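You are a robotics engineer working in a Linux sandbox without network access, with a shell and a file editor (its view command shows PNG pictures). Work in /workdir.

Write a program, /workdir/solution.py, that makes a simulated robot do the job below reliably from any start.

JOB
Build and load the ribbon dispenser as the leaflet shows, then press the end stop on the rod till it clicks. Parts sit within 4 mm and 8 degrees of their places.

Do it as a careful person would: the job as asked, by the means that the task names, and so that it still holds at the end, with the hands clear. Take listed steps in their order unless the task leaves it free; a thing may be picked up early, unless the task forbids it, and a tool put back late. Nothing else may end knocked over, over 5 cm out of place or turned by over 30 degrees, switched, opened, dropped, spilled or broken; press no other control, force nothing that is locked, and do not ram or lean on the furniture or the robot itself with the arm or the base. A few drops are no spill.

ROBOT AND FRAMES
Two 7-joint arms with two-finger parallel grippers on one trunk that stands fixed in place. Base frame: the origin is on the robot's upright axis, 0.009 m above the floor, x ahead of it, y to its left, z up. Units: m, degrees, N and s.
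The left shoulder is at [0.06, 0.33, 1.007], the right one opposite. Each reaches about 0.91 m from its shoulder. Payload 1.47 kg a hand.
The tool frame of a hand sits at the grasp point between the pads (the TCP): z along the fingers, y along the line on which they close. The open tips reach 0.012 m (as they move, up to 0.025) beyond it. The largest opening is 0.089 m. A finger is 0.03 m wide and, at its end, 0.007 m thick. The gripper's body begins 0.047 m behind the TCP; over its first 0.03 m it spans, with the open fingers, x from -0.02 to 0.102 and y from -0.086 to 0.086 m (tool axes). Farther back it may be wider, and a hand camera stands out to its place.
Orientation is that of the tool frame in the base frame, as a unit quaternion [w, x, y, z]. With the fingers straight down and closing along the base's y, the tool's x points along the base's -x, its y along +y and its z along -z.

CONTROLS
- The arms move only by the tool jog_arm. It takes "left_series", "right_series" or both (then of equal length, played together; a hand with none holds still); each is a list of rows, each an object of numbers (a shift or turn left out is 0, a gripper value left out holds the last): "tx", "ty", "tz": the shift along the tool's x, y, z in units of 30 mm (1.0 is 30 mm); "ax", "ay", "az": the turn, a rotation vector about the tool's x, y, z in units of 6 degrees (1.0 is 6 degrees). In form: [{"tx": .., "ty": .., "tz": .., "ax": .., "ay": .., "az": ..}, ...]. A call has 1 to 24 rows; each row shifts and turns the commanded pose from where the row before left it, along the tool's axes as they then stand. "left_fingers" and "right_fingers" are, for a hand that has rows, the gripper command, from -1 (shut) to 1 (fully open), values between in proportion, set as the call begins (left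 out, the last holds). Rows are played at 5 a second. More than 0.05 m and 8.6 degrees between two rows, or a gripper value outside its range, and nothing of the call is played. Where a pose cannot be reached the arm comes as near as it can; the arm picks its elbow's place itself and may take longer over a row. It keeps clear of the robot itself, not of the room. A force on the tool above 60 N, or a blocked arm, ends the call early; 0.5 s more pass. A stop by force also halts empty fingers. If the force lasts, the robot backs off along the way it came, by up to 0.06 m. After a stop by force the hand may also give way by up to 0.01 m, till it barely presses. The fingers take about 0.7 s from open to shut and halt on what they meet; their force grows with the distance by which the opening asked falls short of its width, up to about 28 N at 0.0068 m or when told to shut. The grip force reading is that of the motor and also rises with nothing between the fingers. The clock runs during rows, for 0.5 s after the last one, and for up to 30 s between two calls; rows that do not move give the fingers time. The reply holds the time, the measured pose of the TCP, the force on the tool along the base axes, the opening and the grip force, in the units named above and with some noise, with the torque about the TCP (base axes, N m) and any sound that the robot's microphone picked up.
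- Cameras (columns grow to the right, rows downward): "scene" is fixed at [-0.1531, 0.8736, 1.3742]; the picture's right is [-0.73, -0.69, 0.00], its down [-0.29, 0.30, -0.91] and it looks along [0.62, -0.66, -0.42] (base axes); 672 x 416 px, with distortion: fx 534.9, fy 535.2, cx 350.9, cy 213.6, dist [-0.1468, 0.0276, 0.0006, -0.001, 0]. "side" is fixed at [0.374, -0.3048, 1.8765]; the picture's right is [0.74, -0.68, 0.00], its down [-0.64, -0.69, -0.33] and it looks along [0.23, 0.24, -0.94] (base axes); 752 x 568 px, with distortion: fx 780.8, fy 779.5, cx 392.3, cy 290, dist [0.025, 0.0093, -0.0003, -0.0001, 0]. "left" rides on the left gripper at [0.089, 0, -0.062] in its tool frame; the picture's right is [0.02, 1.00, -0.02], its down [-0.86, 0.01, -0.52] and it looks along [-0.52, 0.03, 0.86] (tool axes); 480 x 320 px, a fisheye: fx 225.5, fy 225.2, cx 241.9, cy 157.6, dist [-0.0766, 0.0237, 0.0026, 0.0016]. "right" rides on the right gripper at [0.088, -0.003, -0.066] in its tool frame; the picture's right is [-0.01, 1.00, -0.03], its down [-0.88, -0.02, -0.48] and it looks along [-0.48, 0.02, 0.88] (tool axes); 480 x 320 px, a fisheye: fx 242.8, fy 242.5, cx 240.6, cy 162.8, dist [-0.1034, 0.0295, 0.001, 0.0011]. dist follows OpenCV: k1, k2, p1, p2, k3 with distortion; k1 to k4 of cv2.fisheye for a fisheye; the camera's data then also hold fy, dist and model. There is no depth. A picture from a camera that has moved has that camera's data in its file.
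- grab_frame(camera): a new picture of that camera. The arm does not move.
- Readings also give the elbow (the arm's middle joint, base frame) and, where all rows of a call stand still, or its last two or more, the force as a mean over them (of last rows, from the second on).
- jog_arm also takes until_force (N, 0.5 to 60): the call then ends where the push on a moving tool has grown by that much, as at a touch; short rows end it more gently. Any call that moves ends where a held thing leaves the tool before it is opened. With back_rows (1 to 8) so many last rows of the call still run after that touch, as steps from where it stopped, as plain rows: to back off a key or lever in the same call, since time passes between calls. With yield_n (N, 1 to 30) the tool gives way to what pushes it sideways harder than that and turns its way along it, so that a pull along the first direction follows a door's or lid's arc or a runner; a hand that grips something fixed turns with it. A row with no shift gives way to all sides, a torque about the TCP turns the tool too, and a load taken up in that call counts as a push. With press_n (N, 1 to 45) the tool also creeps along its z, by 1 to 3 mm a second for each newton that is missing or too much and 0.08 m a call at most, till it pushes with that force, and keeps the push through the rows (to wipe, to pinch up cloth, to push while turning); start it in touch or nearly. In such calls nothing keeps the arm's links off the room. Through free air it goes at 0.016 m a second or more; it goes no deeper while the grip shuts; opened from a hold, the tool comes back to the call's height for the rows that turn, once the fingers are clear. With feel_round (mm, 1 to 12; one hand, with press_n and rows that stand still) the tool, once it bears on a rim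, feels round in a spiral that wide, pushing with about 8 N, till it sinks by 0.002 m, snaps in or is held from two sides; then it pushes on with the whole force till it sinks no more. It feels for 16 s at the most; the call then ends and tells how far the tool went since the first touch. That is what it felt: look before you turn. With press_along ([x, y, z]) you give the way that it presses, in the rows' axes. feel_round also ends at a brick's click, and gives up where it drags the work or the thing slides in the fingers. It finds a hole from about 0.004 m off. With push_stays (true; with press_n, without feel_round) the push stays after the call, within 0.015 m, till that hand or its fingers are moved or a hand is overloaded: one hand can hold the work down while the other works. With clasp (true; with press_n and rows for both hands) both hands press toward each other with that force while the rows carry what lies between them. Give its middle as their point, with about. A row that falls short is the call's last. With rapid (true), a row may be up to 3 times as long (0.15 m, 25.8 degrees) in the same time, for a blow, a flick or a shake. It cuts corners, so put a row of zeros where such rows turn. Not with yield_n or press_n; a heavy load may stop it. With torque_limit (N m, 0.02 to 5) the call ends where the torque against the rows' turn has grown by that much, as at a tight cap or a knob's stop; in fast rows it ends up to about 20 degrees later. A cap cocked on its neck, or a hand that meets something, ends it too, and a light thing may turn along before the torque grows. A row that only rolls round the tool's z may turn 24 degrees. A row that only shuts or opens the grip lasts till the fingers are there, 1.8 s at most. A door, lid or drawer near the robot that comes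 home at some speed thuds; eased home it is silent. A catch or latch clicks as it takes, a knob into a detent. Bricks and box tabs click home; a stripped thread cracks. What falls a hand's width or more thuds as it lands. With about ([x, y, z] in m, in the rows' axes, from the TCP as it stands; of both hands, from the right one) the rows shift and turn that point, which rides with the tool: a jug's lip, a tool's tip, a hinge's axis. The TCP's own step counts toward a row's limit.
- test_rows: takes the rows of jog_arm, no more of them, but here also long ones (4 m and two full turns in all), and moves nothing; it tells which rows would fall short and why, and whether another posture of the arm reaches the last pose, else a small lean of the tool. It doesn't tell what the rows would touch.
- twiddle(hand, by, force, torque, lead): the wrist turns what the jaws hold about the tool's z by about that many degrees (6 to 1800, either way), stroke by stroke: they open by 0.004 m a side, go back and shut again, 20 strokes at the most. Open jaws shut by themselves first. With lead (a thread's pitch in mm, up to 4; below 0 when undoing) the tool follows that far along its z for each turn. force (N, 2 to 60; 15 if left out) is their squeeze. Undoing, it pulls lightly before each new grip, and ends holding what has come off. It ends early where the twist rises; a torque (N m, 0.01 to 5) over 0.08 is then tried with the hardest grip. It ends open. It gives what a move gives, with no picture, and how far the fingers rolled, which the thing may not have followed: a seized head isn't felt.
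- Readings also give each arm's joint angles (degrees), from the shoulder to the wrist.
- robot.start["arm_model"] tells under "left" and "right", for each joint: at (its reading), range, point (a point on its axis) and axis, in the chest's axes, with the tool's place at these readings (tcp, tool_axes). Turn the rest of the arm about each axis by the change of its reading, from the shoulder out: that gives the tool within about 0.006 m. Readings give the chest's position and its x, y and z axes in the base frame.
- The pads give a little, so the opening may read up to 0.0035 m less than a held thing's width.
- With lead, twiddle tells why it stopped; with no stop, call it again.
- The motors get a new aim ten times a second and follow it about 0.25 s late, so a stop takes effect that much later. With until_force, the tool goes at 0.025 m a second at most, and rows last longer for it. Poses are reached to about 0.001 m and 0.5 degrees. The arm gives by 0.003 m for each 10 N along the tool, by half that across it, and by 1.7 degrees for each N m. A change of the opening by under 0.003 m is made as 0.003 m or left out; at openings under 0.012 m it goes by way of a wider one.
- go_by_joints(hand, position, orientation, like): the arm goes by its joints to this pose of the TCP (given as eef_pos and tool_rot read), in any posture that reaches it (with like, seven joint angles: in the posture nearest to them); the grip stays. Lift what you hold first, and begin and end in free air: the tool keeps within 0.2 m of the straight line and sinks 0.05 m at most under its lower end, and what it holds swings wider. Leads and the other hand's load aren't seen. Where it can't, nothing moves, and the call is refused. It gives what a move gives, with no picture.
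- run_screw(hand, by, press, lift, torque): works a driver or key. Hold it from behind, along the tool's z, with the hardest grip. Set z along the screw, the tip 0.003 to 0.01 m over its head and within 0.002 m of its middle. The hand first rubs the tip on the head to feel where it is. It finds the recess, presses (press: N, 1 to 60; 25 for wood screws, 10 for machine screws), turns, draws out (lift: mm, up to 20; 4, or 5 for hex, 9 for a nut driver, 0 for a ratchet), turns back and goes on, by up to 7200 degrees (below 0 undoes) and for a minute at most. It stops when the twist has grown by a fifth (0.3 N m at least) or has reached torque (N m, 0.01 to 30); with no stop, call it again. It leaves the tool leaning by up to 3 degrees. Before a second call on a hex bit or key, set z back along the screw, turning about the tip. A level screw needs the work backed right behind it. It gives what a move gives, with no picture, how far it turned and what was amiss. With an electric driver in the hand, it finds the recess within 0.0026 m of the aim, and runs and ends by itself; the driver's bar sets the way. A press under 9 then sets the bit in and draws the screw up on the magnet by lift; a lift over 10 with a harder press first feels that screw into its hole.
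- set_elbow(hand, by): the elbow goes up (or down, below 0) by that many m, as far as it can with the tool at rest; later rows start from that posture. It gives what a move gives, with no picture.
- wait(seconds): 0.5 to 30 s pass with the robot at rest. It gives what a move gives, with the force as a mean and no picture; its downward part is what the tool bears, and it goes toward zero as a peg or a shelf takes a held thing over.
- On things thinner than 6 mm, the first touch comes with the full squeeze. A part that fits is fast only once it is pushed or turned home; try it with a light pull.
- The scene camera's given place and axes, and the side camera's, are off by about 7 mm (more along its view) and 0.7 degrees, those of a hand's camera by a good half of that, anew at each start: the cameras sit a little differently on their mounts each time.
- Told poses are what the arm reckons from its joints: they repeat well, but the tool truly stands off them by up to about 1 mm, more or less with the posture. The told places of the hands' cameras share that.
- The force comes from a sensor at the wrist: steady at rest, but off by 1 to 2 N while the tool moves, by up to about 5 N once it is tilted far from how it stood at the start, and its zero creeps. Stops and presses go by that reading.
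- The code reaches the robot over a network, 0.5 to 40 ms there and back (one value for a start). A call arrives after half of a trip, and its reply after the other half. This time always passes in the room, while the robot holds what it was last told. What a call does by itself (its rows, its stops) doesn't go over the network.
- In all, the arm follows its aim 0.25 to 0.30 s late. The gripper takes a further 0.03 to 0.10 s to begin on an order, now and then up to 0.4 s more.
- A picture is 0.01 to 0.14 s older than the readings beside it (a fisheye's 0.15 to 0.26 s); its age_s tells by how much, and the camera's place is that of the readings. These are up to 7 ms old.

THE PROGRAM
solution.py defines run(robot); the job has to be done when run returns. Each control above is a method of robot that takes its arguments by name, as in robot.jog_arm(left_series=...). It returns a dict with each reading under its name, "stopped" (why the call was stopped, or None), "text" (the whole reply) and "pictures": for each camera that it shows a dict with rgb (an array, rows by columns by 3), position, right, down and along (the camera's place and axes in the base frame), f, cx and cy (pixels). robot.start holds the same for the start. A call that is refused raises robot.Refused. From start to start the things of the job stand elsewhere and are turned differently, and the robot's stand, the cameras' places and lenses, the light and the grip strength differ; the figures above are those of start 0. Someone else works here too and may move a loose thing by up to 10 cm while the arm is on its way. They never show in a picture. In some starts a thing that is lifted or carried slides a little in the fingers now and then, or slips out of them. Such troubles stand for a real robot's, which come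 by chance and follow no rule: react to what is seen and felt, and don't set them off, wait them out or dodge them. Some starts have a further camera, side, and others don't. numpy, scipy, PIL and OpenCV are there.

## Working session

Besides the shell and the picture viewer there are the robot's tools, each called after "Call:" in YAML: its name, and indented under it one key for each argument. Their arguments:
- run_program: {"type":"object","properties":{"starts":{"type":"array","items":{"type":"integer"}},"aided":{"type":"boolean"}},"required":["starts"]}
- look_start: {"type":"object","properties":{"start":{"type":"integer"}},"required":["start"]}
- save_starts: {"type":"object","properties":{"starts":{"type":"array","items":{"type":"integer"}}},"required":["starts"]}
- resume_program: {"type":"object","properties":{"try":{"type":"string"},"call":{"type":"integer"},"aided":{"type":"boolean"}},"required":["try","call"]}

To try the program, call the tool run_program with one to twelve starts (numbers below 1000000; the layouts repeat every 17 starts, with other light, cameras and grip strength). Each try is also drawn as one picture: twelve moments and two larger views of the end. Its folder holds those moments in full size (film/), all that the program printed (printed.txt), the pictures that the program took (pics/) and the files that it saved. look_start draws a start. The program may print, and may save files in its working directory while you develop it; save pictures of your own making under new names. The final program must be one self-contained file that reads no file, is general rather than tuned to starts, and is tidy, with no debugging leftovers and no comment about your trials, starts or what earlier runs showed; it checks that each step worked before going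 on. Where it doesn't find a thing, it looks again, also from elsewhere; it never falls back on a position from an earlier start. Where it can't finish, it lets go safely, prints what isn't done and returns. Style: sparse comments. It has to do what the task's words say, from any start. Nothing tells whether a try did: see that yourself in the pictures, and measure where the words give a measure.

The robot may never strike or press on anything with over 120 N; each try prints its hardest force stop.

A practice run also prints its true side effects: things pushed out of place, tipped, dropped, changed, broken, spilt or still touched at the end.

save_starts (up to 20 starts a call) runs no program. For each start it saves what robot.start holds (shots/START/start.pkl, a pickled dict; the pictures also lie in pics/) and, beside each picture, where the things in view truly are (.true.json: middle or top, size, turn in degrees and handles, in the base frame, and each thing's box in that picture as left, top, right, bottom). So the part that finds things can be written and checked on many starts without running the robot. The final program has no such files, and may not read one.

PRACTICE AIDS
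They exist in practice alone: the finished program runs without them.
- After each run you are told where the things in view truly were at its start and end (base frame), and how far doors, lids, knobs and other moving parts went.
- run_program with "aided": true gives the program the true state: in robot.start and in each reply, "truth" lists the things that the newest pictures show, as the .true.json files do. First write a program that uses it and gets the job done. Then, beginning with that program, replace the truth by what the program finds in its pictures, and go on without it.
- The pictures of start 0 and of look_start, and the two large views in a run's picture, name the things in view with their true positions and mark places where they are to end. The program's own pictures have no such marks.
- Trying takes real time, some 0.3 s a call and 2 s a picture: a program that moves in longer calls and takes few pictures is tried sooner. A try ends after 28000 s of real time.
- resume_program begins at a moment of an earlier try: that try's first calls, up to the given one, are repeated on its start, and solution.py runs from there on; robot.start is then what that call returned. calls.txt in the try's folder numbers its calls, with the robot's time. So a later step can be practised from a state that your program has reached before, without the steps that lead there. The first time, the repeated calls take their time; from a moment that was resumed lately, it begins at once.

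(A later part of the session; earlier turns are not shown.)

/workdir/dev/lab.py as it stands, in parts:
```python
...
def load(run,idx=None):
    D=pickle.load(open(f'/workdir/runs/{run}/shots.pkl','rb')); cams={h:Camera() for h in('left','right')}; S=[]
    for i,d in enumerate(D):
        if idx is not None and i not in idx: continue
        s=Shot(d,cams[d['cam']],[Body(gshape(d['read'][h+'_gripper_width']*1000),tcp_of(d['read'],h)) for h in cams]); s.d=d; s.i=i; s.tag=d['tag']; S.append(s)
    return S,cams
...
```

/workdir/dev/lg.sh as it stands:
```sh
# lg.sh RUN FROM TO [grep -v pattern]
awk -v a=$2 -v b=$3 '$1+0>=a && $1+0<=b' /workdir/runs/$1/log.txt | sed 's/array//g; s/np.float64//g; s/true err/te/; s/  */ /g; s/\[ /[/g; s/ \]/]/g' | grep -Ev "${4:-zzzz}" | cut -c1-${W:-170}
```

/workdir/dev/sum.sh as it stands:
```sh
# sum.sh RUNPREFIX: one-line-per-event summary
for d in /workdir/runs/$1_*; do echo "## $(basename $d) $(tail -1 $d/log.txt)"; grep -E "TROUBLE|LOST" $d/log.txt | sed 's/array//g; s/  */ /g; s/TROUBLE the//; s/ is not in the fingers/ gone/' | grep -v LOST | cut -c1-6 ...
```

Call:
run_program:
  starts: [51,52,53,54,55,56,57,58,59,60,61,62]
  aided: true

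```text
start 51: the program ran to its end; ended at 1076 s after 722 calls; force stops 0; side effects: none; picture: runs/024_start51/film.png
truly, at the start (base frame, m): dispenser base middle [0.705, 0.038, 0.738], turned -153.0 degrees; green ribbon reel middle [0.593, 0.262, 0.741], turned 32.0 degrees; orange ribbon reel middle [0.652, 0.359, 0.741], turned 26.0 degrees; purple ribbon reel middle [0.565, 0.305, 0.74], turned -72.0 degrees; red ribbon reel middle [0.679, 0.316, 0.742], turned 83.0 degrees; blue ribbon reel middle [0.706, 0.273, 0.742], turned 88.0 degrees; yellow ribbon reel middle [0.62, 0.218, 0.74], turned -41.0 degrees; divider middle [0.771, -0.167, 0.735], turned 80.0 degrees; divider middle [0.758, -0.224, 0.735], turned 87.0 degrees; divider middle [0.761, -0.268, 0.735], turned 95.0 degrees; divider middle [0.748, -0.293, 0.735], turned 80.0 degrees; divider middle [0.731, -0.352, 0.735], turned 79.0 degrees; dispenser rod middle [0.682, -0.238, 0.73], turned -56.0 degrees; end stop middle [0.644, -0.166, 0.727], turned -10.0 degrees; reel tray middle [0.636, 0.289, 0.721], turned -58.0 degrees
truly, at the end (base frame, m): dispenser base middle [0.621, 0.023, 0.738], turned -91.0 degrees; green ribbon reel middle [0.622, 0.098, 0.748], turned -1.0 degrees; orange ribbon reel middle [0.621, 0.067, 0.747], turned 179.0 degrees; purple ribbon reel middle [0.621, 0.037, 0.747], turned -1.0 degrees; red ribbon reel middle [0.621, 0.008, 0.747], turned 179.0 degrees; blue ribbon reel middle [0.62, -0.023, 0.747], turned 179.0 degrees; yellow ribbon reel middle [0.62, -0.051, 0.747], turned -1.0 degrees; divider middle [0.621, -0.037, 0.742], turned 89.0 degrees; divider middle [0.621, -0.007, 0.742], turned 90.0 degrees; divider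 middle [0.622, 0.023, 0.742], turned 90.0 degrees; divider middle [0.622, 0.053, 0.742], turned 89.0 degrees; divider middle [0.622, 0.083, 0.742], turned 89.0 degrees; dispenser rod middle [0.62, 0.017, 0.748], turned 179.0 degrees; end stop middle [0.621, 0.131, 0.748], turned 179.0 degrees; reel tray middle [0.636, 0.289, 0.721], turned -58.0 degrees; divider tray middle [0.697, -0.24, 0.72], turned -100.0 degrees

start 52: the program ran to its end; ended at 1388 s after 919 calls; force stops 0; side effects: none; picture: runs/024_start52/film.png
truly, at the start (base frame, m): dispenser base middle [0.743, 0.033, 0.746], turned -39.0 degrees; yellow ribbon reel middle [0.64, 0.248, 0.75], turned 169.0 degrees; orange ribbon reel middle [0.761, 0.331, 0.749], turned -91.0 degrees; green ribbon reel middle [0.659, 0.35, 0.749], turned -168.0 degrees; purple ribbon reel middle [0.741, 0.229, 0.749], turned 170.0 degrees; red ribbon reel middle [0.751, 0.28, 0.75], turned 169.0 degrees; blue ribbon reel middle [0.649, 0.299, 0.75], turned 166.0 degrees; divider middle [0.734, -0.235, 0.744], turned 93.0 degrees; divider middle [0.746, -0.274, 0.744], turned 94.0 degrees; divider middle [0.74, -0.325, 0.744], turned 86.0 degrees; divider middle [0.764, -0.346, 0.744], turned 98.0 degrees; divider middle [0.771, -0.389, 0.744], turned 98.0 degrees; dispenser rod middle [0.684, -0.314, 0.739], turned -156.0 degrees; end stop middle [0.623, -0.256, 0.736], turned -172.0 degrees; note card middle [0.365, 0.892, 0.759], turned 5.0 degrees; powdered card middle [0.48, 0.887, 0.759], turned -4.0 degrees
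truly, at the end (base frame, m): dispenser base middle [0.645, -0.005, 0.746], turned -90.0 degrees; yellow ribbon reel middle [0.646, 0.074, 0.756], turned 0.0 degrees; orange ribbon reel middle [0.646, 0.044, 0.756], turned 0.0 degrees; green ribbon reel middle [0.645, 0.014, 0.756], turned 180.0 degrees; purple ribbon reel middle [0.645, -0.016, 0.756], turned 0.0 degrees; red ribbon reel middle [0.645, -0.047, 0.756], turned 180.0 degrees; blue ribbon reel middle [0.645, -0.077, 0.757], turned 0.0 degrees; divider middle [0.646, -0.065, 0.75], turned 90.0 degrees; divider middle [0.646, -0.035, 0.75], turned 90.0 degrees; divider middle [0.646, 0.025, 0.75], turned 90.0 degrees; divider middle [0.646, 0.055, 0.75], turned 90.0 degrees; divider middle [0.646, -0.005, 0.75], turned 90.0 degrees; dispenser rod middle [0.645, -0.01, 0.757], turned 180.0 degrees; end stop middle [0.645, 0.105, 0.757], turned 180.0 degrees; divider tray middle [0.697, -0.312, 0.729], turned -82.0 degrees; reel tray middle [0.7, 0.289, 0.729], turned -101.0 degrees

start 53: the program ran to its end; ended at 961 s after 655 calls; force stops 0; side effects: none; picture: runs/024_start53/film.png
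truly, at the start (base frame, m): dispenser base middle [0.744, 0.057, 0.744], turned -142.0 degrees; blue ribbon reel middle [0.741, 0.387, 0.748], turned -175.0 degrees; orange ribbon reel middle [0.632, 0.377, 0.748], turned -175.0 degrees; green ribbon reel middle [0.642, 0.268, 0.748], turned -170.0 degrees; yellow ribbon reel middle [0.746, 0.333, 0.747], turned -71.0 degrees; red ribbon reel middle [0.637, 0.323, 0.747], turned -77.0 degrees; purple ribbon reel middle [0.751, 0.278, 0.748], turned -175.0 degrees; divider middle [0.749, -0.077, 0.742], turned 88.0 degrees; divider middle [0.762, -0.164, 0.742], turned 89.0 degrees; divider middle [0.764, -0.191, 0.742], turned 91.0 degrees; divider middle [0.76, -0.214, 0.742], turned 96.0 degrees; divider middle [0.751, -0.267, 0.742], turned 91.0 degrees; dispenser rod middle [0.684, -0.192, 0.736], turned -163.0 degrees; end stop middle [0.628, -0.123, 0.733], turned -180.0 degrees
truly, at the end (base frame, m): dispenser base middle [0.622, 0.059, 0.744], turned -90.0 degrees; blue ribbon reel middle [0.622, 0.14, 0.754], turned -180.0 degrees; orange ribbon reel middle [0.622, 0.106, 0.755], turned 0.0 degrees; green ribbon reel middle [0.622, 0.078, 0.754], turned 0.0 degrees; yellow ribbon reel middle [0.622, 0.043, 0.754], turned -180.0 degrees; red ribbon reel middle [0.622, 0.011, 0.754], turned -180.0 degrees; purple ribbon reel middle [0.623, -0.021, 0.754], turned -180.0 degrees; divider middle [0.623, -0.006, 0.749], turned 90.0 degrees; divider middle [0.623, 0.027, 0.749], turned 90.0 degrees; divider middle [0.622, 0.122, 0.749], turned 90.0 degrees; divider middle [0.623, 0.09, 0.749], turned 90.0 degrees; divider middle [0.623, 0.059, 0.749], turned 90.0 degrees; dispenser rod middle [0.621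, 0.051, 0.755], turned 0.0 degrees; end stop middle [0.621, 0.174, 0.755], turned 0.0 degrees; reel tray middle [0.692, 0.328, 0.726], turned -85.0 degrees; divider tray middle [0.699, -0.192, 0.725], turned -89.0 degrees

start 54: the program ran to its end; ended at 1006 s after 729 calls; force stops 0; side effects: none; picture: runs/024_start54/film.png
truly, at the start (base frame, m): dispenser base middle [0.661, 0.165, 0.749], turned -27.0 degrees; red ribbon reel middle [0.694, 0.415, 0.752], turned 84.0 degrees; orange ribbon reel middle [0.704, 0.313, 0.753], turned -175.0 degrees; green ribbon reel middle [0.699, 0.364, 0.753], turned 118.0 degrees; purple ribbon reel middle [0.597, 0.353, 0.754], turned -88.0 degrees; blue ribbon reel middle [0.592, 0.404, 0.753], turned -77.0 degrees; yellow ribbon reel middle [0.602, 0.302, 0.753], turned -175.0 degrees; divider middle [0.733, -0.127, 0.747], turned 85.0 degrees; divider middle [0.732, -0.173, 0.747], turned 85.0 degrees; divider middle [0.728, -0.215, 0.747], turned 83.0 degrees; divider middle [0.716, -0.248, 0.747], turned 75.0 degrees; divider middle [0.713, -0.298, 0.747], turned 97.0 degrees; dispenser rod middle [0.658, -0.224, 0.742], turned -16.0 degrees; end stop middle [0.611, -0.156, 0.739], turned 175.0 degrees; reel tray middle [0.648, 0.358, 0.733], turned -84.0 degrees
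truly, at the end (base frame, m): dispenser base middle [0.599, 0.045, 0.749], turned -91.0 degrees; red ribbon reel middle [0.6, 0.12, 0.76], turned 179.0 degrees; orange ribbon reel middle [0.599, 0.09, 0.76], turned 179.0 degrees; green ribbon reel middle [0.599, 0.059, 0.76], turned -1.0 degrees; purple ribbon reel middle [0.599, 0.03, 0.76], turned -1.0 degrees; blue ribbon reel middle [0.598, 0.001, 0.76], turned 179.0 degrees; yellow ribbon reel middle [0.598, -0.031, 0.76], turned -1.0 degrees; divider middle [0.598, -0.015, 0.754], turned 89.0 degrees; divider middle [0.599, 0.015, 0.754], turned 89.0 degrees; divider middle [0.599, 0.045, 0.754], turned 89.0 degrees; divider middle [0.599, 0.075, 0.754], turned 89.0 degrees; divider middle [0.599, 0.105, 0.754], turned 89.0 degrees; dispenser rod middle [0.598, 0.039, 0.76], turned -1.0 degrees; end stop middle [0.6, 0.154, 0.76], turned -1.0 degrees; reel tray middle [0.648, 0.358, 0.733], turned -84.0 degrees; divider tray middle [0.673, -0.225, 0.732], turned -94.0 degrees

start 55: the program ran to its end; ended at 1218 s after 867 calls; force stops 0; side effects: none; picture: runs/024_start55/film.png
truly, at the start (base frame, m): dispenser base middle [0.724, -0.052, 0.738], turned 57.0 degrees; blue ribbon reel middle [0.763, 0.134, 0.742], turned -10.0 degrees; orange ribbon reel middle [0.658, 0.142, 0.741], turned 41.0 degrees; purple ribbon reel middle [0.771, 0.239, 0.742], turned 46.0 degrees; yellow ribbon reel middle [0.666, 0.247, 0.742], turned 52.0 degrees; red ribbon reel middle [0.767, 0.187, 0.741], turned 51.0 degrees; green ribbon reel middle [0.662, 0.195, 0.742], turned -8.0 degrees; divider middle [0.698, -0.297, 0.736], turned 89.0 degrees; divider middle [0.675, -0.372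, 0.736], turned 97.0 degrees; divider middle [0.696, -0.399, 0.736], turned 88.0 degrees; divider middle [0.698, -0.427, 0.736], turned 73.0 degrees; divider middle [0.697, -0.505, 0.736], turned 101.0 degrees; dispenser rod middle [0.619, -0.396, 0.73], turned 16.0 degrees; end stop middle [0.569, -0.326, 0.727], turned 178.0 degrees; divider tray middle [0.634, -0.396, 0.72], turned -92.0 degrees; note card middle [0.492, 0.861, 0.75], turned -3.0 degrees
truly, at the end (base frame, m): dispenser base middle [0.628, -0.034, 0.738], turned -88.0 degrees; blue ribbon reel middle [0.625, 0.043, 0.748], turned -178.0 degrees; orange ribbon reel middle [0.626, 0.011, 0.748], turned 2.0 degrees; purple ribbon reel middle [0.628, -0.02, 0.748], turned -178.0 degrees; yellow ribbon reel middle [0.629, -0.05, 0.748], turned 2.0 degrees; red ribbon reel middle [0.63, -0.083, 0.748], turned 2.0 degrees; green ribbon reel middle [0.631, -0.111, 0.748], turned 2.0 degrees; divider middle [0.631, -0.096, 0.742], turned 92.0 degrees; divider middle [0.63, -0.065, 0.742], turned 92.0 degrees; divider middle [0.627, -0.003, 0.742], turned 92.0 degrees; divider middle [0.628, -0.034, 0.742], turned 92.0 degrees; divider middle [0.626, 0.027, 0.742], turned 92.0 degrees; dispenser rod middle [0.627, -0.04, 0.748], turned -178.0 degrees; end stop middle [0.623, 0.078, 0.748], turned 2.0 degrees; divider tray middle [0.634, -0.396, 0.72], turned -92.0 degrees; reel tray middle [0.715, 0.191, 0.721], turned -94.0 degrees

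start 56: the program ran to its end; ended at 1003 s after 691 calls; force stops 0; side effects: none; picture: runs/024_start56/film.png
truly, at the start (base frame, m): dispenser base middle [0.683, 0.142, 0.755], turned -16.0 degrees; yellow ribbon reel middle [0.681, 0.347, 0.759], turned -106.0 degrees; orange ribbon reel middle [0.768, 0.266, 0.759], turned -111.0 degrees; green ribbon reel middle [0.783, 0.317, 0.758], turned 56.0 degrees; purple ribbon reel middle [0.666, 0.296, 0.758], turned 72.0 degrees; red ribbon reel middle [0.697, 0.398, 0.759], turned 22.0 degrees; blue ribbon reel middle [0.799, 0.368, 0.759], turned -133.0 degrees; divider middle [0.711, -0.192, 0.753], turned 67.0 degrees; divider middle [0.68, -0.252, 0.753], turned 64.0 degrees; divider middle [0.676, -0.274, 0.753], turned 67.0 degrees; divider middle [0.649, -0.328, 0.753], turned 76.0 degrees; divider middle [0.62, -0.372, 0.753], turned 79.0 degrees; dispenser rod middle [0.605, -0.244, 0.748], turned -82.0 degrees; end stop middle [0.582, -0.161, 0.745], turned 157.0 degrees; divider tray middle [0.618, -0.25, 0.737], turned -113.0 degrees; reel tray middle [0.732, 0.332, 0.738], turned -107.0 degrees
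truly, at the end (base frame, m): dispenser base middle [0.619, 0.04, 0.755], turned -90.0 degrees; yellow ribbon reel middle [0.619, 0.118, 0.765], turned 180.0 degrees; orange ribbon reel middle [0.619, 0.088, 0.765], turned 180.0 degrees; green ribbon reel middle [0.619, 0.055, 0.765], turned 180.0 degrees; purple ribbon reel middle [0.619, 0.026, 0.765], turned 0.0 degrees; red ribbon reel middle [0.619, -0.007, 0.766], turned 0.0 degrees; blue ribbon reel middle [0.619, -0.038, 0.765], turned 180.0 degrees; divider middle [0.619, -0.022, 0.76], turned 90.0 degrees; divider middle [0.619, 0.072, 0.76], turned 90.0 degrees; divider middle [0.62, 0.103, 0.76], turned 90.0 degrees; divider middle [0.619, 0.01, 0.76], turned 90.0 degrees; divider middle [0.62, 0.041, 0.76], turned 90.0 degrees; dispenser rod middle [0.618, 0.034, 0.766], turned 0.0 degrees; end stop middle [0.619, 0.153, 0.766], turned 0.0 degrees; divider tray middle [0.62, -0.247, 0.737], turned -113.0 degrees; reel tray middle [0.732, 0.332, 0.738], turned -107.0 degrees

start 57: the program ran to its end; ended at 1167 s after 798 calls; force stops 0; side effects: none; picture: runs/024_start57/film.png
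truly, at the start (base frame, m): dispenser base middle [0.729, 0.123, 0.741], turned 110.0 degrees; red ribbon reel middle [0.711, 0.452, 0.745], turned 92.0 degrees; orange ribbon reel middle [0.728, 0.309, 0.744], turned -124.0 degrees; yellow ribbon reel middle [0.759, 0.349, 0.745], turned 141.0 degrees; green ribbon reel middle [0.679, 0.412, 0.745], turned 146.0 degrees; purple ribbon reel middle [0.791, 0.389, 0.744], turned -143.0 degrees; blue ribbon reel middle [0.648, 0.372, 0.745], turned 85.0 degrees; divider middle [0.677, -0.128, 0.739], turned 97.0 degrees; divider middle [0.675, -0.151, 0.739], turned 89.0 degrees; divider middle [0.689, -0.226, 0.739], turned 93.0 degrees; divider middle [0.691, -0.255, 0.739], turned 97.0 degrees; divider middle [0.695, -0.316, 0.739], turned 84.0 degrees; dispenser rod middle [0.606, -0.225, 0.73], turned 94.0 degrees; end stop middle [0.555, -0.163, 0.731], turned -173.0 degrees; divider tray middle [0.627, -0.22, 0.724], turned -83.0 degrees
truly, at the end (base frame, m): dispenser base middle [0.625, 0.046, 0.741], turned -90.0 degrees; red ribbon reel middle [0.624, 0.121, 0.751], turned 0.0 degrees; orange ribbon reel middle [0.624, 0.092, 0.751], turned -180.0 degrees; yellow ribbon reel middle [0.624, 0.064, 0.751], turned -180.0 degrees; green ribbon reel middle [0.625, 0.032, 0.751], turned -180.0 degrees; purple ribbon reel middle [0.625, 0.001, 0.751], turned -180.0 degrees; blue ribbon reel middle [0.625, -0.03, 0.751], turned 0.0 degrees; divider middle [0.624, 0.075, 0.746], turned 90.0 degrees; divider middle [0.625, 0.105, 0.746], turned 90.0 degrees; divider middle [0.624, -0.013, 0.746], turned 90.0 degrees; divider middle [0.625, 0.016, 0.746], turned 90.0 degrees; divider middle [0.624, 0.046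, 0.746], turned 90.0 degrees; dispenser rod middle [0.624, 0.04, 0.752], turned -180.0 degrees; end stop middle [0.623, 0.154, 0.752], turned 1.0 degrees; reel tray middle [0.719, 0.381, 0.725], turned -128.0 degrees; divider tray middle [0.627, -0.22, 0.724], turned -83.0 degrees

start 58: the program ran to its end; ended at 922 s after 651 calls; force stops 0; side effects: none; picture: runs/024_start58/film.png
truly, at the start (base frame, m): dispenser base middle [0.705, 0.093, 0.741], turned 9.0 degrees; blue ribbon reel middle [0.571, 0.263, 0.745], turned 11.0 degrees; orange ribbon reel middle [0.653, 0.394, 0.744], turned -175.0 degrees; purple ribbon reel middle [0.563, 0.367, 0.745], turned 4.0 degrees; yellow ribbon reel middle [0.567, 0.315, 0.744], turned 111.0 degrees; red ribbon reel middle [0.675, 0.271, 0.745], turned -49.0 degrees; green ribbon reel middle [0.671, 0.323, 0.745], turned 12.0 degrees; divider middle [0.715, -0.103, 0.738], turned 115.0 degrees; divider middle [0.741, -0.143, 0.738], turned 114.0 degrees; divider middle [0.744, -0.19, 0.738], turned 121.0 degrees; divider middle [0.76, -0.221, 0.738], turned 109.0 degrees; divider middle [0.801, -0.294, 0.738], turned 105.0 degrees; dispenser rod middle [0.696, -0.229, 0.733], turned -36.0 degrees; end stop middle [0.62, -0.192, 0.73], turned -155.0 degrees; reel tray middle [0.619, 0.319, 0.724], turned -85.0 degrees; divider tray middle [0.709, -0.223, 0.723], turned -64.0 degrees
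truly, at the end (base frame, m): dispenser base middle [0.621, 0.03, 0.741], turned -90.0 degrees; blue ribbon reel middle [0.62, 0.106, 0.751], turned 0.0 degrees; orange ribbon reel middle [0.621, 0.075, 0.751], turned 0.0 degrees; purple ribbon reel middle [0.621, 0.046, 0.751], turned 0.0 degrees; yellow ribbon reel middle [0.621, 0.015, 0.751], turned 0.0 degrees; red ribbon reel middle [0.621, -0.014, 0.751], turned 0.0 degrees; green ribbon reel middle [0.621, -0.045, 0.751], turned 0.0 degrees; divider middle [0.622, -0.031, 0.745], turned 90.0 degrees; divider middle [0.622, 0.0, 0.745], turned 90.0 degrees; divider middle [0.621, 0.031, 0.745], turned 90.0 degrees; divider middle [0.621, 0.061, 0.745], turned 90.0 degrees; divider middle [0.621, 0.091, 0.745], turned 90.0 degrees; dispenser rod middle [0.62, 0.024, 0.751], turned 0.0 degrees; end stop middle [0.619, 0.14, 0.751], turned -180.0 degrees; reel tray middle [0.619, 0.319, 0.724], turned -85.0 degrees; divider tray middle [0.709, -0.223, 0.723], turned -64.0 degrees

start 59: the program ran to its end; ended at 1096 s after 741 calls; force stops 0; side effects: none; picture: runs/024_start59/film.png
truly, at the start (base frame, m): dispenser base middle [0.672, -0.05, 0.742], turned 88.0 degrees; blue ribbon reel middle [0.634, 0.224, 0.745], turned 0.0 degrees; orange ribbon reel middle [0.736, 0.219, 0.745], turned -61.0 degrees; green ribbon reel middle [0.632, 0.173, 0.744], turned 76.0 degrees; yellow ribbon reel middle [0.733, 0.168, 0.746], turned -45.0 degrees; red ribbon reel middle [0.637, 0.275, 0.744], turned -74.0 degrees; purple ribbon reel middle [0.738, 0.27, 0.745], turned 1.0 degrees; divider middle [0.688, -0.264, 0.739], turned 85.0 degrees; divider middle [0.705, -0.292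, 0.739], turned 85.0 degrees; divider middle [0.701, -0.347, 0.739], turned 85.0 degrees; divider middle [0.68, -0.391, 0.739], turned 71.0 degrees; divider middle [0.693, -0.419, 0.739], turned 85.0 degrees; dispenser rod middle [0.627, -0.328, 0.734], turned -65.0 degrees; end stop middle [0.582, -0.259, 0.731], turned 175.0 degrees; powdered card middle [0.555, 0.873, 0.755], turned -12.0 degrees; note card middle [0.441, 0.894, 0.755], turned -3.0 degrees
truly, at the end (base frame, m): dispenser base middle [0.642, -0.052, 0.742], turned -90.0 degrees; blue ribbon reel middle [0.641, 0.023, 0.752], turned 0.0 degrees; orange ribbon reel middle [0.641, -0.007, 0.752], turned 0.0 degrees; green ribbon reel middle [0.642, -0.036, 0.751], turned 0.0 degrees; yellow ribbon reel middle [0.642, -0.066, 0.752], turned 0.0 degrees; red ribbon reel middle [0.642, -0.096, 0.751], turned 0.0 degrees; purple ribbon reel middle [0.642, -0.127, 0.751], turned 0.0 degrees; divider middle [0.643, -0.111, 0.746], turned 90.0 degrees; divider middle [0.642, -0.081, 0.746], turned 90.0 degrees; divider middle [0.642, -0.051, 0.746], turned 90.0 degrees; divider middle [0.641, 0.008, 0.746], turned 90.0 degrees; divider middle [0.642, -0.022, 0.746], turned 90.0 degrees; dispenser rod middle [0.641, -0.057, 0.752], turned -180.0 degrees; end stop middle [0.64, 0.056, 0.752], turned 0.0 degrees; divider tray middle [0.64, -0.329, 0.724], turned -96.0 degrees; reel tray middle [0.685, 0.221, 0.725], turned -93.0 degrees

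start 60: the program ran to its end; ended at 1183 s after 806 calls; force stops 0; side effects: none; picture: runs/024_start60/film.png
truly, at the start (base frame, m): dispenser base middle [0.72, -0.142, 0.752], turned 143.0 degrees; red ribbon reel middle [0.768, 0.133, 0.756], turned 156.0 degrees; orange ribbon reel middle [0.791, 0.032, 0.755], turned -144.0 degrees; yellow ribbon reel middle [0.664, 0.122, 0.755], turned -40.0 degrees; green ribbon reel middle [0.69, 0.009, 0.756], turned 12.0 degrees; purple ribbon reel middle [0.679, 0.06, 0.756], turned 12.0 degrees; blue ribbon reel middle [0.78, 0.083, 0.756], turned 13.0 degrees; divider middle [0.695, -0.453, 0.75], turned 56.0 degrees; divider middle [0.674, -0.513, 0.75], turned 56.0 degrees; divider middle [0.65, -0.549, 0.75], turned 56.0 degrees; divider middle [0.63, -0.573, 0.75], turned 55.0 degrees; divider middle [0.606, -0.599, 0.75], turned 61.0 degrees; dispenser rod middle [0.587, -0.508, 0.745], turned 162.0 degrees; end stop middle [0.58, -0.425, 0.742], turned 148.0 degrees; note card middle [0.592, 0.752, 0.765], turned -9.0 degrees; divider tray middle [0.599, -0.515, 0.735], turned -124.0 degrees
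truly, at the end (base frame, m): dispenser base middle [0.619, -0.171, 0.752], turned -90.0 degrees; red ribbon reel middle [0.619, -0.095, 0.762], turned -180.0 degrees; orange ribbon reel middle [0.619, -0.126, 0.762], turned -180.0 degrees; yellow ribbon reel middle [0.619, -0.156, 0.763], turned 0.0 degrees; green ribbon reel middle [0.619, -0.186, 0.762], turned -180.0 degrees; purple ribbon reel middle [0.619, -0.215, 0.763], turned -180.0 degrees; blue ribbon reel middle [0.619, -0.246, 0.762], turned -180.0 degrees; divider middle [0.62, -0.232, 0.757], turned 90.0 degrees; divider middle [0.62, -0.201, 0.757], turned 90.0 degrees; divider middle [0.619, -0.171, 0.757], turned 90.0 degrees; divider middle [0.619, -0.141, 0.757], turned 90.0 degrees; divider middle [0.619, -0.111, 0.757], turned 90.0 degrees; dispenser rod middle [0.619, -0.177, 0.763], turned -179.0 degrees; end stop middle [0.618, -0.061, 0.763], turned -179.0 degrees; divider tray middle [0.6, -0.516, 0.735], turned -124.0 degrees

start 61: the program ran to its end; ended at 914 s after 644 calls; force stops 0; side effects: none; picture: runs/024_start61/film.png
truly, at the start (base frame, m): dispenser base middle [0.657, 0.296, 0.745], turned -174.0 degrees; yellow ribbon reel middle [0.527, 0.536, 0.749], turned 176.0 degrees; orange ribbon reel middle [0.621, 0.466, 0.749], turned 170.0 degrees; green ribbon reel middle [0.517, 0.461, 0.748], turned -12.0 degrees; purple ribbon reel middle [0.64, 0.569, 0.748], turned 146.0 degrees; red ribbon reel middle [0.63, 0.517, 0.749], turned 170.0 degrees; blue ribbon reel middle [0.536, 0.588, 0.749], turned 169.0 degrees; divider middle [0.725, 0.097, 0.742], turned 104.0 degrees; divider middle [0.751, 0.041, 0.742], turned 91.0 degrees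; divider middle [0.76, 0.017, 0.742], turned 89.0 degrees; divider middle [0.758, -0.028, 0.742], turned 99.0 degrees; divider middle [0.743, -0.109, 0.742], turned 76.0 degrees; dispenser rod middle [0.676, -0.005, 0.737], turned -59.0 degrees; end stop middle [0.622, 0.06, 0.734], turned -178.0 degrees; reel tray middle [0.579, 0.527, 0.728], turned -100.0 degrees
truly, at the end (base frame, m): dispenser base middle [0.618, 0.261, 0.745], turned -103.0 degrees; yellow ribbon reel middle [0.634, 0.335, 0.755], turned -13.0 degrees; orange ribbon reel middle [0.628, 0.307, 0.755], turned 167.0 degrees; green ribbon reel middle [0.621, 0.276, 0.755], turned -13.0 degrees; purple ribbon reel middle [0.614, 0.245, 0.755], turned -13.0 degrees; red ribbon reel middle [0.608, 0.216, 0.755], turned 167.0 degrees; blue ribbon reel middle [0.601, 0.186, 0.755], turned -13.0 degrees; divider middle [0.604, 0.2, 0.749], turned 77.0 degrees; divider middle [0.611, 0.23, 0.749], turned 77.0 degrees; divider middle [0.618, 0.261, 0.749], turned 78.0 degrees; divider middle [0.625, 0.291, 0.749], turned 77.0 degrees; divider middle [0.631, 0.32, 0.749], turned 77.0 degrees; dispenser rod middle [0.616, 0.253, 0.755], turned -13.0 degrees; end stop middle [0.642, 0.368, 0.755], turned -13.0 degrees; reel tray middle [0.579, 0.527, 0.728], turned -100.0 degrees

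start 62: the program ran to its end; ended at 972 s after 675 calls; force stops 0; side effects: none; picture: runs/024_start62/film.png
truly, at the start (base frame, m): dispenser base middle [0.713, -0.028, 0.748], turned -5.0 degrees; green ribbon reel middle [0.777, 0.24, 0.752], turned 41.0 degrees; orange ribbon reel middle [0.657, 0.231, 0.752], turned -93.0 degrees; blue ribbon reel middle [0.756, 0.19, 0.752], turned -93.0 degrees; purple ribbon reel middle [0.736, 0.14, 0.751], turned -117.0 degrees; red ribbon reel middle [0.636, 0.181, 0.752], turned 87.0 degrees; yellow ribbon reel middle [0.677, 0.281, 0.752], turned 44.0 degrees; divider middle [0.723, -0.225, 0.746], turned 69.0 degrees; divider middle [0.697, -0.282, 0.746], turned 65.0 degrees; divider middle [0.678, -0.342, 0.746], turned 68.0 degrees; divider middle [0.659, -0.363, 0.746], turned 65.0 degrees; divider middle [0.612, -0.413, 0.746], turned 52.0 degrees; dispenser rod middle [0.607, -0.289, 0.74], turned -86.0 degrees; end stop middle [0.588, -0.204, 0.737], turned 153.0 degrees; divider tray middle [0.621, -0.295, 0.73], turned -115.0 degrees; note card middle [0.466, 0.887, 0.76], turned -5.0 degrees
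truly, at the end (base frame, m): dispenser base middle [0.6, -0.024, 0.748], turned -89.0 degrees; green ribbon reel middle [0.599, 0.054, 0.759], turned -179.0 degrees; orange ribbon reel middle [0.599, 0.023, 0.759], turned 1.0 degrees; blue ribbon reel middle [0.599, -0.009, 0.758], turned -179.0 degrees; purple ribbon reel middle [0.6, -0.041, 0.759], turned -179.0 degrees; red ribbon reel middle [0.6, -0.071, 0.758], turned 1.0 degrees; yellow ribbon reel middle [0.601, -0.102, 0.758], turned 1.0 degrees; divider middle [0.6, -0.086, 0.752], turned 91.0 degrees; divider middle [0.6, -0.055, 0.752], turned 91.0 degrees; divider middle [0.6, -0.024, 0.752], turned 91.0 degrees; divider middle [0.6, 0.007, 0.752], turned 91.0 degrees; divider middle [0.599, 0.038, 0.752], turned 91.0 degrees; dispenser rod middle [0.6, -0.03, 0.759], turned 1.0 degrees; end stop middle [0.598, 0.09, 0.759], turned -179.0 degrees; divider tray middle [0.621, -0.296, 0.73], turned -115.0 degrees; reel tray middle [0.706, 0.211, 0.73], turned -112.0 degrees
```

```bash
cd /workdir; bash dev/sum.sh 024; cat > dev/fin.py <<'E'
"""fin.py RUNPREFIX: true offsets of parts from their nominal places at the last pictures"""
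import sys,glob,pickle,numpy as np
for r in sorted(glob.glob(f'/workdir/runs/{sys.argv[1]}*')):
    D=pickle.load(open(r+'/shots.pkl','rb')); T=D[-1]['truth']
    if not T: continue
    b=[t for t in T if 'base' in t['name']][0]; c=np.array(b['centre'][:2])*1000
    dv=np.array([t['centre'][:2] for t in T if t['name']=='divider'])*1000; rl=np.array([t['centre'][:2] for t in T if 'ribbon' in t['name']])*1000
    a=np.radians(b['yaw']); ax=np.array([np.cos(a),np.sin(a)])
    d=np.sort((dv-c)@ax); q=np.sort((rl-c)@ax)
    if len(d)==5 and len(q)==6:
        p=np.polyfit(np.arange(5)-2,d,1)[0]
        print(r[14:],'L',b['size'][0],'pitch',round(p,1),'reels',(q-(np.arange(6)-2.5)*p).round(1),'w',[t['size'] for t in T if 'ribbon' in t['name']][0])
E
python dev/fin.py 02[34]; grep -E "==|inspected|pushed|slid|press|lowered|seated|TROUBLE" runs/024_start52/log.txt | sed 's/array//g; s/  */ /g' | cut -c1-230 | tail -52
```

```text
## 024_start51 720 END True robot 1076 real 1281 cpu 118
130  fingers met something beside the base ;

## 024_start52 915 END True robot 1388 real 1578 cpu 221
366  green gone ;632 TROUBLE no way was found to take the divider ;661  stop gone ;752  rod did not stay in its place ;

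## 024_start53 653 END True robot 961 real 1182 cpu 105

## 024_start54 727 END True robot 1006 real 1196 cpu 79

## 024_start55 864 END True robot 1218 real 1445 cpu 108
182  divider did not stay in its place ;229  divider gone ;

## 024_start56 689 END True robot 1003 real 1197 cpu 79

## 024_start57 796 END True robot 1167 real 1413 cpu 122
578  left hand met something beside the base ;636 TROUBLE no way was found to take the divider ;

## 024_start58 649 END True robot 922 real 1174 cpu 96

## 024_start59 739 END True robot 1096 real 1268 cpu 108
248  divider gone ;

## 024_start60 804 END True robot 1183 real 1315 cpu 124
98  base gone ;316  divider gone ;581  blue gone ;

## 024_start61 642 END True robot 914 real 1093 cpu 65

## 024_start62 673 END True robot 972 real 1129 cpu 71

023_start10 L 0.197 pitch 30.8 reels [-0.1 -3.  -1.1 -0.1 -1.1 -1.1] w [0.052, 0.052, 0.017]
023_start12 L 0.193 pitch 30.1 reels [ 0.2  2.2  1.1 -0.1  0.9 -1.2] w [0.051, 0.051, 0.017]
023_start40 L 0.191 pitch 29.8 reels [ 2.5  1.7  0.9  1.1  1.3 -0.5] w [0.05, 0.05, 0.017]
023_start42 L 0.191 pitch 29.7 reels [-0.8 -0.5 -1.2 -0.8 -0.5 -1.2] w [0.05, 0.05, 0.017]
023_start47 L 0.199 pitch 30.6 reels [-0.5 -0.1  0.3 -1.3 -1.9  0.5] w [0.052, 0.052, 0.017]
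023_start48 L 0.198 pitch 30.7 reels [-1.2  1.1  0.4 -0.4 -0.1  2.2] w [0.052, 0.052, 0.017]
023_start50 L 0.198 pitch 31.0 reels [-0.5 -0.5  1.5  1.5 -0.5  0.5] w [0.052, 0.052, 0.017]
023_start7 L 0.195 pitch 30.2 reels [0.5 0.3 1.1 0.9 0.7 1.5] w [0.051, 0.051, 0.017]
024_start51 L 0.191 pitch 30.0 reels [-0.  1.  1. -0.  1. -1.] w [0.05, 0.05, 0.017]
024_start52 L 0.194 pitch 30.0 reels [-4. -4. -4. -4. -3. -3.] w [0.051, 0.051, 0.017]
024_start53 L 0.205 pitch 31.9 reels [-1.2  0.8 -3.1  0.1  0.2  0.2] w [0.054, 0.054, 0.018]
024_start54 L 0.192 pitch 30.0 reels [-0.  0.  1. -0. -1.  1.] w [0.05, 0.05, 0.017]
024_start55 L 0.198 pitch 30.8 reels [ 0.   1.2  1.4  0.6  2.8 -0. ] w [0.052, 0.052, 0.017]
024_start56 L 0.2 pitch 31.2 reels [ 0.  -1.2  0.6 -1.6  0.2  0. ] w [0.052, 0.052, 0.017]
024_start57 L 0.191 pitch 29.5 reels [-1.3 -1.8 -3.3 -0.7  0.8  2.3] w [0.05, 0.05, 0.017]
024_start58 L 0.195 pitch 30.5 reels [ 0.2  0.7 -0.8 -0.2 -1.7 -1.2] w [0.051, 0.051, 0.017]
024_start59 L 0.191 pitch 29.7 reels [-0.8 -0.5 -1.2 -0.8 -0.5  0.8] w [0.05, 0.05, 0.017]
024_start60 L 0.194 pitch 30.2 reels [-0.5  0.3  0.1 -0.1 -1.3 -0.5] w [0.051, 0.051, 0.017]
024_start61 L 0.197 pitch 30.9 reels [ 1.4 -0.8  0.1  1.1 -0.2 -0.2] w [0.052, 0.052, 0.017]
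024_start62 L 0.201 pitch 31.0 reels [-0.5 -0.5  0.5  1.5  0.5  0.5] w [0.053, 0.053, 0.018]
431 seated? green [-0.6 0.9 -0.5] 1.9
431 == loading the purple reel
455 lowered [-0.1 0.6 4.3] [-0.3 0.1 1.3]
462 seated? purple [ 1.8 -0. 0.5] 2.7
462 == loading the red reel
485 lowered [0.2 0.1 5.3] [ 0.3 -0.5 0.3]
492 seated? red [-1.9 0.1 -0.2] 3.3
492 == loading the blue reel
515 lowered [0.2 0.6 6.1] [-0.1 -0.5 0.4]
522 seated? blue [0.8 0.7 0.3] 2.6
522 == checking the dispenser
532 inspected [('red', ([45.7, -0.5, -1.6])), ('orange', ([-46. , 0.1, -1.8])), ('yellow', ([-76.1, 0.1, -1.4])), ('green', ([-14.6, 0.3, -2.5])), ('blue', ([76.2, -1.1, -1.1])), ('purple', ([18.8, -0.5, -1.3])), ('divider', ([-29
532 == fitting divider 2
632 TROUBLE no way was found to take the divider 
633 == checking the dispenser
642 inspected [('red', ([45.6, 0.2, -2. ])), ('orange', ([-46.4, -0.4, -2.1])), ('yellow', ([-78.2, 0.6, -2.8])), ('green', ([-15.2, -0.1, -2.5])), ('blue', ([77.1, 0.2, -2.2])), ('purple', ([18.4, -0.4, -1.4])), ('divider', ([-29
642 == threading the rod
661 TROUBLE the stop is not in the fingers 
664 == finding the stop
680 == checking the dispenser
689 inspected [('red', ([46. , 0.3, -1.7])), ('orange', ([-46.4, -0.2, -2.2])), ('yellow', ([-76.4, -0.1, -1.6])), ('green', ([-15. , 0.1, -2.6])), ('blue', ([77.4, 0.3, -2.6])), ('purple', ([18.4, -0.3, -1.5])), ('divider', ([-29
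689 == threading the rod
723 pushed [204.4 -0.3 -0.3] [ 0. 0.5 -1.1] [-0.4 2.9 -0.2]
726 pushed [203.1 -1. -3. ] [ 0.4 0.1 -1. ] [-0.2 2. -0.4]
730 pushed [-1.3 1.9 0.9] [-1.5 -2.5 -0.2] [-0.1 0.9 -0.5]
752 seated? rod [8.5 0.7 0.1] 0.1
752 TROUBLE the rod did not stay in its place 
753 == checking the dispenser
763 inspected [('red', ([42.8, 0.1, -2.3])), ('orange', ([-50.1, -0. , -3. ])), ('yellow', ([-79.5, 0.4, -2. ])), ('green', ([-18.4, -0. , -1.8])), ('blue', ([75. , 0.2, -1.9])), ('purple', ([14.9, -1.4, -0.2])), ('divider', ([-29
763 == threading the rod
781 pushed [ 1.4 0.3 -0.7] [ 0.3 -0.4 -0.2] [ 0.3 0.9 -1.1]
789 seated? rod [ 0.2 0.2 -0.6] 0.1
789 == checking the dispenser
799 inspected [('red', ([42.5, -0.3, -1.9])), ('orange', ([-51. , 0.6, -3.6])), ('yellow', ([-79.6, 0.4, -1.7])), ('green', ([-19.2, -0.4, -1.1])), ('blue', ([74.8, 0. , -1.8])), ('purple', ([11. , -0.5, -1.6])), ('divider', ([-29
799 == putting on the end stop
855 slid 0.6 [ 0.2 -0.2 -0.6] [0.3 0. 0.1] [ 0.2 0.6 -0.7]
862 seated? stop [ 0.3 -0.5 -1.5] 1.2
862 == checking the dispenser
873 inspected [('red', ([42.2, -0.1, -2.5])), ('orange', ([-50.6, 1.1, -4.2])), ('yellow', ([-79.6, 0.5, -2.1])), ('green', ([-18.9, -0.3, -1.6])), ('blue', ([75.1, 0. , -2.1])), ('purple', ([11.6, -0.4, -1.9])), ('divider', ([-29
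873 == pressing the end stop home
890 press 3.9 -2.0
891 press 7.5 -1.8
892 press 9.6 -1.4
893 press 13.4 -1.3
894 press 16.4 -1.2
895 press 19.8 -1.2
896 press 23.8 -1.0
897 press 26.0 -1.0
898 press 30.1 -1.2
899 press 33.7 -0.2
901 == checking the dispenser
911 inspected [('red', ([42. , -0.4, -2.2])), ('orange', ([-50.3, 0.4, -3.6])), ('yellow', ([-79. , -0.2, -1.5])), ('green', ([-18.9, -0.4, -1.2])), ('blue', ([75.3, 0.1, -1.9])), ('purple', ([10.9, -0.4, -1.7])), ('divider', ([-2
```

```bash
cd /workdir; W=170 bash dev/lg.sh 024_start52 530 640 'track (red|orange|yellow|green|blue|purple)' | head -50; echo; W=200 bash dev/lg.sh 024_start52 700 756 'xxx'
```

```text
532 track base 0.49 [0.4 0.5 -1.] te [0.3 1.7 -0.7]
532 track divider 0.59 [0.4 -0. -0.5] te [-0.5 1.5 -0.7]
532 track divider 0.67 [-0.2 -0.2 -1.1] te [-0.7 0.8 -1.5]
532 track divider 0.57 [-0. -0.4 -0.4] te [-1. 1.3 -0.8]
532 track divider 0.71 [1. -0.8 -0.8] te [0.8 0.1 -1.3]
532 track divider 0.48 [-1.7 3.5 1.] te [-2.3 5.2 0.6]
532 inspected [('red', ([45.7, -0.5, -1.6])), ('orange', ([-46. , 0.1, -1.8])), ('yellow', ([-76.1, 0.1, -1.4])), ('green', ([-14.6, 0.3, -2.5])), ('blue', ([76.2, -1.1, 
532 == fitting divider 2
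532 take divider left 1.65 w 57 yaw -89 -90 tilt roll [10.2 0.4] [590. 160. 744.9]
535 off goal left [1. -0.8 -3.1 0.3 0.2 0.] None
536 off goal left [-1.1 0.9 3.2 -0.2 0. 0.1] None
539 track divider 0.29 [-1.8 2.4 0.3] te [-4.1 7.6 0.9]
555 track base 0.6 [-1.1 -1.6 0.8] te [-0.8 0.1 0.2]
555 review divider [(0.69, ([638.9, -41.3, 757.2]), 0.0), (0.38, ([639.3, 26. , 745.1]), -1.0), (0.37, ([627.9, -53.2, 775.7]), -1.0)]
555 found 0.69 [638.9 -41.3 757.2] [-0. 1. 0.] [-1.2 -0.2 0.9]
569 track base 0.58 [0.1 0. 0.2] te [-0.7 0.1 0.4]
569 review divider [(0.56, ([624.4, -41.3, 754.3]), 0.1), (0.36, ([629.8, 5.5, 773.7]), -1.0), (0.31, ([629.4, -19.8, 778.7]), -1.0)]
577 swing refused left [463.7 230. 940.8]
594 swing refused right [463.7 -230. 940.8]
605 review divider [(0.65, ([640.6, -39.2, 756.2]), 0.1), (0.46, ([914.1, 172.8, 770.8]), -0.8), (0.44, ([903. , 114.3, 779.9]), -0.8)]
618 track base 0.6 [-0.1 -0.1 -0.1] te [-0.8 0. 0.3]
618 review divider [(0.54, ([625.5, -41. , 754.1]), 0.1), (0.53, ([634.9, -69.5, 756.1]), -0.1), (0.45, ([627. , -8.7, 756.3]), 0.2)]
632 track base 0.62 [-0.1 0.1 -0.1] te [-0.9 0.1 0.2]
632 review divider [(0.69, ([638.7, -41.4, 756.9]), 0.0), (0.34, ([631.5, -31.2, 774.7]), -1.0), (0.33, ([629.2, 4.9, 773.5]), -1.0)]
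632 found 0.69 [638.7 -41.4 756.9] [-0. 1. 0.] [-1.3 -0.3 0.7]
632 TROUBLE no way was found to take the divider 
633 == checking the dispenser

713 track base 0.63 [-0.3 0.6 0.4] te [0.1 2.1 -0.4]
713 watch 0.72 in hand [-0.5 -0.1 1.7 -0. 0.2 0.1] base [0.3 1.4 -0.3] part [-43.2 87.4 18.5]
723 pushed [204.4 -0.3 -0.3] [0. 0.5 -1.1] [-0.4 2.9 -0.2]
726 pushed [203.1 -1. -3.] [0.4 0.1 -1.] [-0.2 2. -0.4]
730 pushed [-1.3 1.9 0.9] [-1.5 -2.5 -0.2] [-0.1 0.9 -0.5]
738 track base 0.62 [5.7 5.6 0.5] te [6. 7. 0.1]
738 track rod 0.39 [-1.7 -2.3 -0.8] te [-40.7 302. 17.3]
752 track base 0.59 [-1.6 -0.7 0.2] te [4.4 6.3 0.4]
752 review rod [(0.69, ([644.1, -16.8, 757.4]), 0.0), (0.32, ([744.6, 156.8, 748.1]), -0.1), (0.22, ([604.9, 30.4, 725.8]), 0.0)]
752 found 0.69 [644.1 -16.8 757.4] [-0. -1. 0.] [-39.9 295.2 18.4]
752 seated? rod [8.5 0.7 0.1] 0.1
752 TROUBLE the rod did not stay in its place 
753 == checking the dispenser
```

```bash
cd /workdir; W=170 bash dev/lg.sh 024_start57 540 640 'track (red|orange|yellow|green|blue|purple)' | head -50; echo; W=170 bash dev/lg.sh 024_start55 140 200 'xxx'; echo;  W=170 bash dev/lg.sh 024_start51 85 150 'xxx'
```

```text
540 pushed [67.1 0.9 -3.8] [0.4 0. -1.5] [-0.6 1.9 0.2]
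544 pushed [36.3 -0.5 -3.8] [0.2 -0.4 -1.] [-0.5 1.8 -0.5]
548 pushed [34.3 -1.3 -3.8] [0.5 0.5 -0.1] [-0.8 2.3 -0.1]
552 pushed [30.5 1.2 -1.9] [0.3 0.2 -1.8] [-0.2 1.6 0.5]
556 pushed [29.8 -0.2 -3.7] [0.4 0.4 -0.6] [-0.6 2.1 0.5]
573 track base 0.49 [0.1 9.1 1.2] te [-0.1 -8.5 1.5]
573 watch 0.72 in hand [-0.2 -0.5 2. -0. 0.8 0.2] base [0.9 -8.8 1.7] part [-0.5 0.8 0.8]
578 TROUBLE the left hand met something beside the base 
584 set down [0. 0.7 0.4]
591 track rod 0.73 [-1. 1.6 -0.8] te [-0. 1.7 1.7]
591 == checking the dispenser
601 track base 0.5 [-0.2 8.7 -1.9] te [0.7 -0.1 -0.2]
601 track divider 0.43 [-1.5 1.8 0.3] te [0.5 3.9 -0.8]
601 track divider 0.67 [-1.2 -0.5 -0.3] te [0.5 -0.2 -1.6]
601 track divider 0.67 [-0.1 -0.9 -0.1] te [0.5 0. -0.9]
601 track divider 0.66 [1.3 -0.6 -0.4] te [0.3 -0.6 -1.7]
601 track divider 0.72 [-0.4 -0.3 -0.7] te [0.1 0.1 -1.9]
601 inspected [('red', ([-76. , -0.3, -1.8])), ('orange', ([-46.8, -0.1, -1.9])), ('yellow', ([-18.2, 0.1, -1.7])), ('green', ([14.4, 0.1, -2.4])), ('blue', ([76.7, 0.1, 
601 == fitting divider 1
601 take divider right 1.91 w 56 yaw -81 -60 tilt roll [9. -0.5] [530. -60. 740.8]
606 track divider 0.41 [-0.8 2.3 0.2] te [-0.3 6.2 -0.5]
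622 track base 0.66 [-0.5 -0.7 0.6] te [0.2 -0.7 0.4]
622 review divider [(0.77, ([622.6, -16.7, 751.3]), 0.0), (0.38, ([617.7, -0.5, 770.7]), -1.0), (0.37, ([613.7, 29.6, 768.4]), -1.0)]
622 found 0.77 [622.6 -16.7 751.3] [0. 1. 0.] [0.6 -0.7 -0.9]
636 track base 0.66 [0. -0.2 0.1] te [0.2 -0.9 0.4]
636 review divider [(0.75, ([622.6, -16.8, 751.7]), 0.0), (0.37, ([617.2, 31.2, 770.5]), -1.0), (0.32, ([613.3, -1.7, 774.2]), -1.0)]
636 found 0.75 [622.6 -16.8 751.7] [0. 1. 0.] [0.5 -0.7 -0.5]
636 TROUBLE no way was found to take the divider 
637 == checking the dispenser

142 slot 19.4 16.1 -0.4 0
148 track base 0.73 [0.3 -4.2 0.2] te [-0.9 -0.9 -2.]
148 track divider 0.69 [-1.6 0.6 -0.2] te [-2.9 -1. -1.5]
148 seated? divider [-0.6 -1.6 -0.2] 0.6
148 == fitting divider 2
148 take divider right 0.64 w 6 yaw 7 1 tilt roll [9.6 -0.4] [619.3 -88.8 747.2]
153 track divider 0.77 [-0.2 -0.6 -0.3] te [-0.7 -1.7 -2.]
156 down [0.1 0.4 -0.1 -0. 0.1 -0.1] False
157 gripped 5.7 5.8
158 weight 0.3
165 track base 0.72 [-0.2 -0.1 -0.4] te [-1.2 -1. -2.4]
165 watch 0.61 in hand [-0. 0.5 -1.2 -0.9 -0. -0.] base [-1.1 -1.1 -2.2] part [-1.1 -1.9 -3.]
176 slot 19.0 15.8 -0.8 0
182 track base 0.73 [0.4 -3.8 0.3] te [-0.7 -0.9 -1.9]
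182 track divider 0.66 [-3.5 0.3 -0.2] te [-4.7 -1.5 -1.4]
182 seated? divider [-0.4 -3.5 -0.2] 0.4
182 TROUBLE the divider did not stay in its place 
183 == fitting divider 2
183 take divider right 0.55 w 6 yaw 1 1 tilt roll [20.1 -0.4] [619.8 -92.9 747.2]
187 track divider 0.74 [3.9 0. -0.2] te [-0.9 -1.4 -1.6]
192 down [-0.4 -0.3 0.9 0.1 -0.1 -0.1] False
193 gripped 5.7 5.8
194 weight 0.2

85 track base 0.21 [20.5 -6.7 0.5] te [-22.7 -71.7 0.5]
101 review base [(0.69, ([745.4, 102.5, 711.4]), 0.0), (0.12, ([702.9, 41.8, 711.6]), 0.0)]
115 review base [(0.68, ([745.5, 102.4, 711.1]), 0.0), (0.14, ([706.9, 43.8, 711.5]), 0.0)]
115 found 0.68 [745.5 102.4 711.1] [-0.9 -0.4 0.] [-1.5 -0.6 -0.1]
119 track base 0.72 [0.5 0.9 0.2] te [-1. 0.3 0.1]
119 mark base (0, 35.5, 19) right 0.0008085966110229492
119 place [(1.17, ([620. , 23.3]), -90), (1.18, ([620. , 43.3]), -90)] now [746. 103.3 711.3] -154 inf
119 place [(1.17, ([620. , 23.3]), -90), (1.18, ([620. , 43.3]), -90)] now [746. 103.3 711.3] -154 inf
119 take base left 1.99 w 68 yaw 26 90 tilt roll [10. 0.] [620. 23.3 711.2]
124 track base 0.75 [-0.6 -1.2 0.3] te [-1.6 -1. 0.4]
129 down [8.6 -0.3 -45.3 -0.4 -0.1 -0.4] True
130 TROUBLE the fingers met something beside the base 
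131 == finding the base
145 review base [(0.69, ([745.4, 102.3, 711.]), 0.0)]
145 found 0.69 [745.4 102.3 711.] [-0.9 -0.4 0.] [-1.6 -0.7 -0.2]
145 == setting the base
150 track base 0.61 [0.2 -0.5 0.3] te [-1.4 -1.2 0.1]
150 mark base (0, -35.5, 19) left 0.37172842025756836
150 place [(1.16, ([620. , 41.8]), -90), (1.17, ([640. , 41.8]), -90)] now [745.6 101.8 711.2] -154 inf
150 place [(1.16, ([620. , 41.8]), -90), (1.17, ([640. , 41.8]), -90)] now [745.6 101.8 711.2] -154 inf
150 take base left 2.51 w 68 yaw -154 -90 tilt roll [0. 0.] [620. 41.8 711.2]
```

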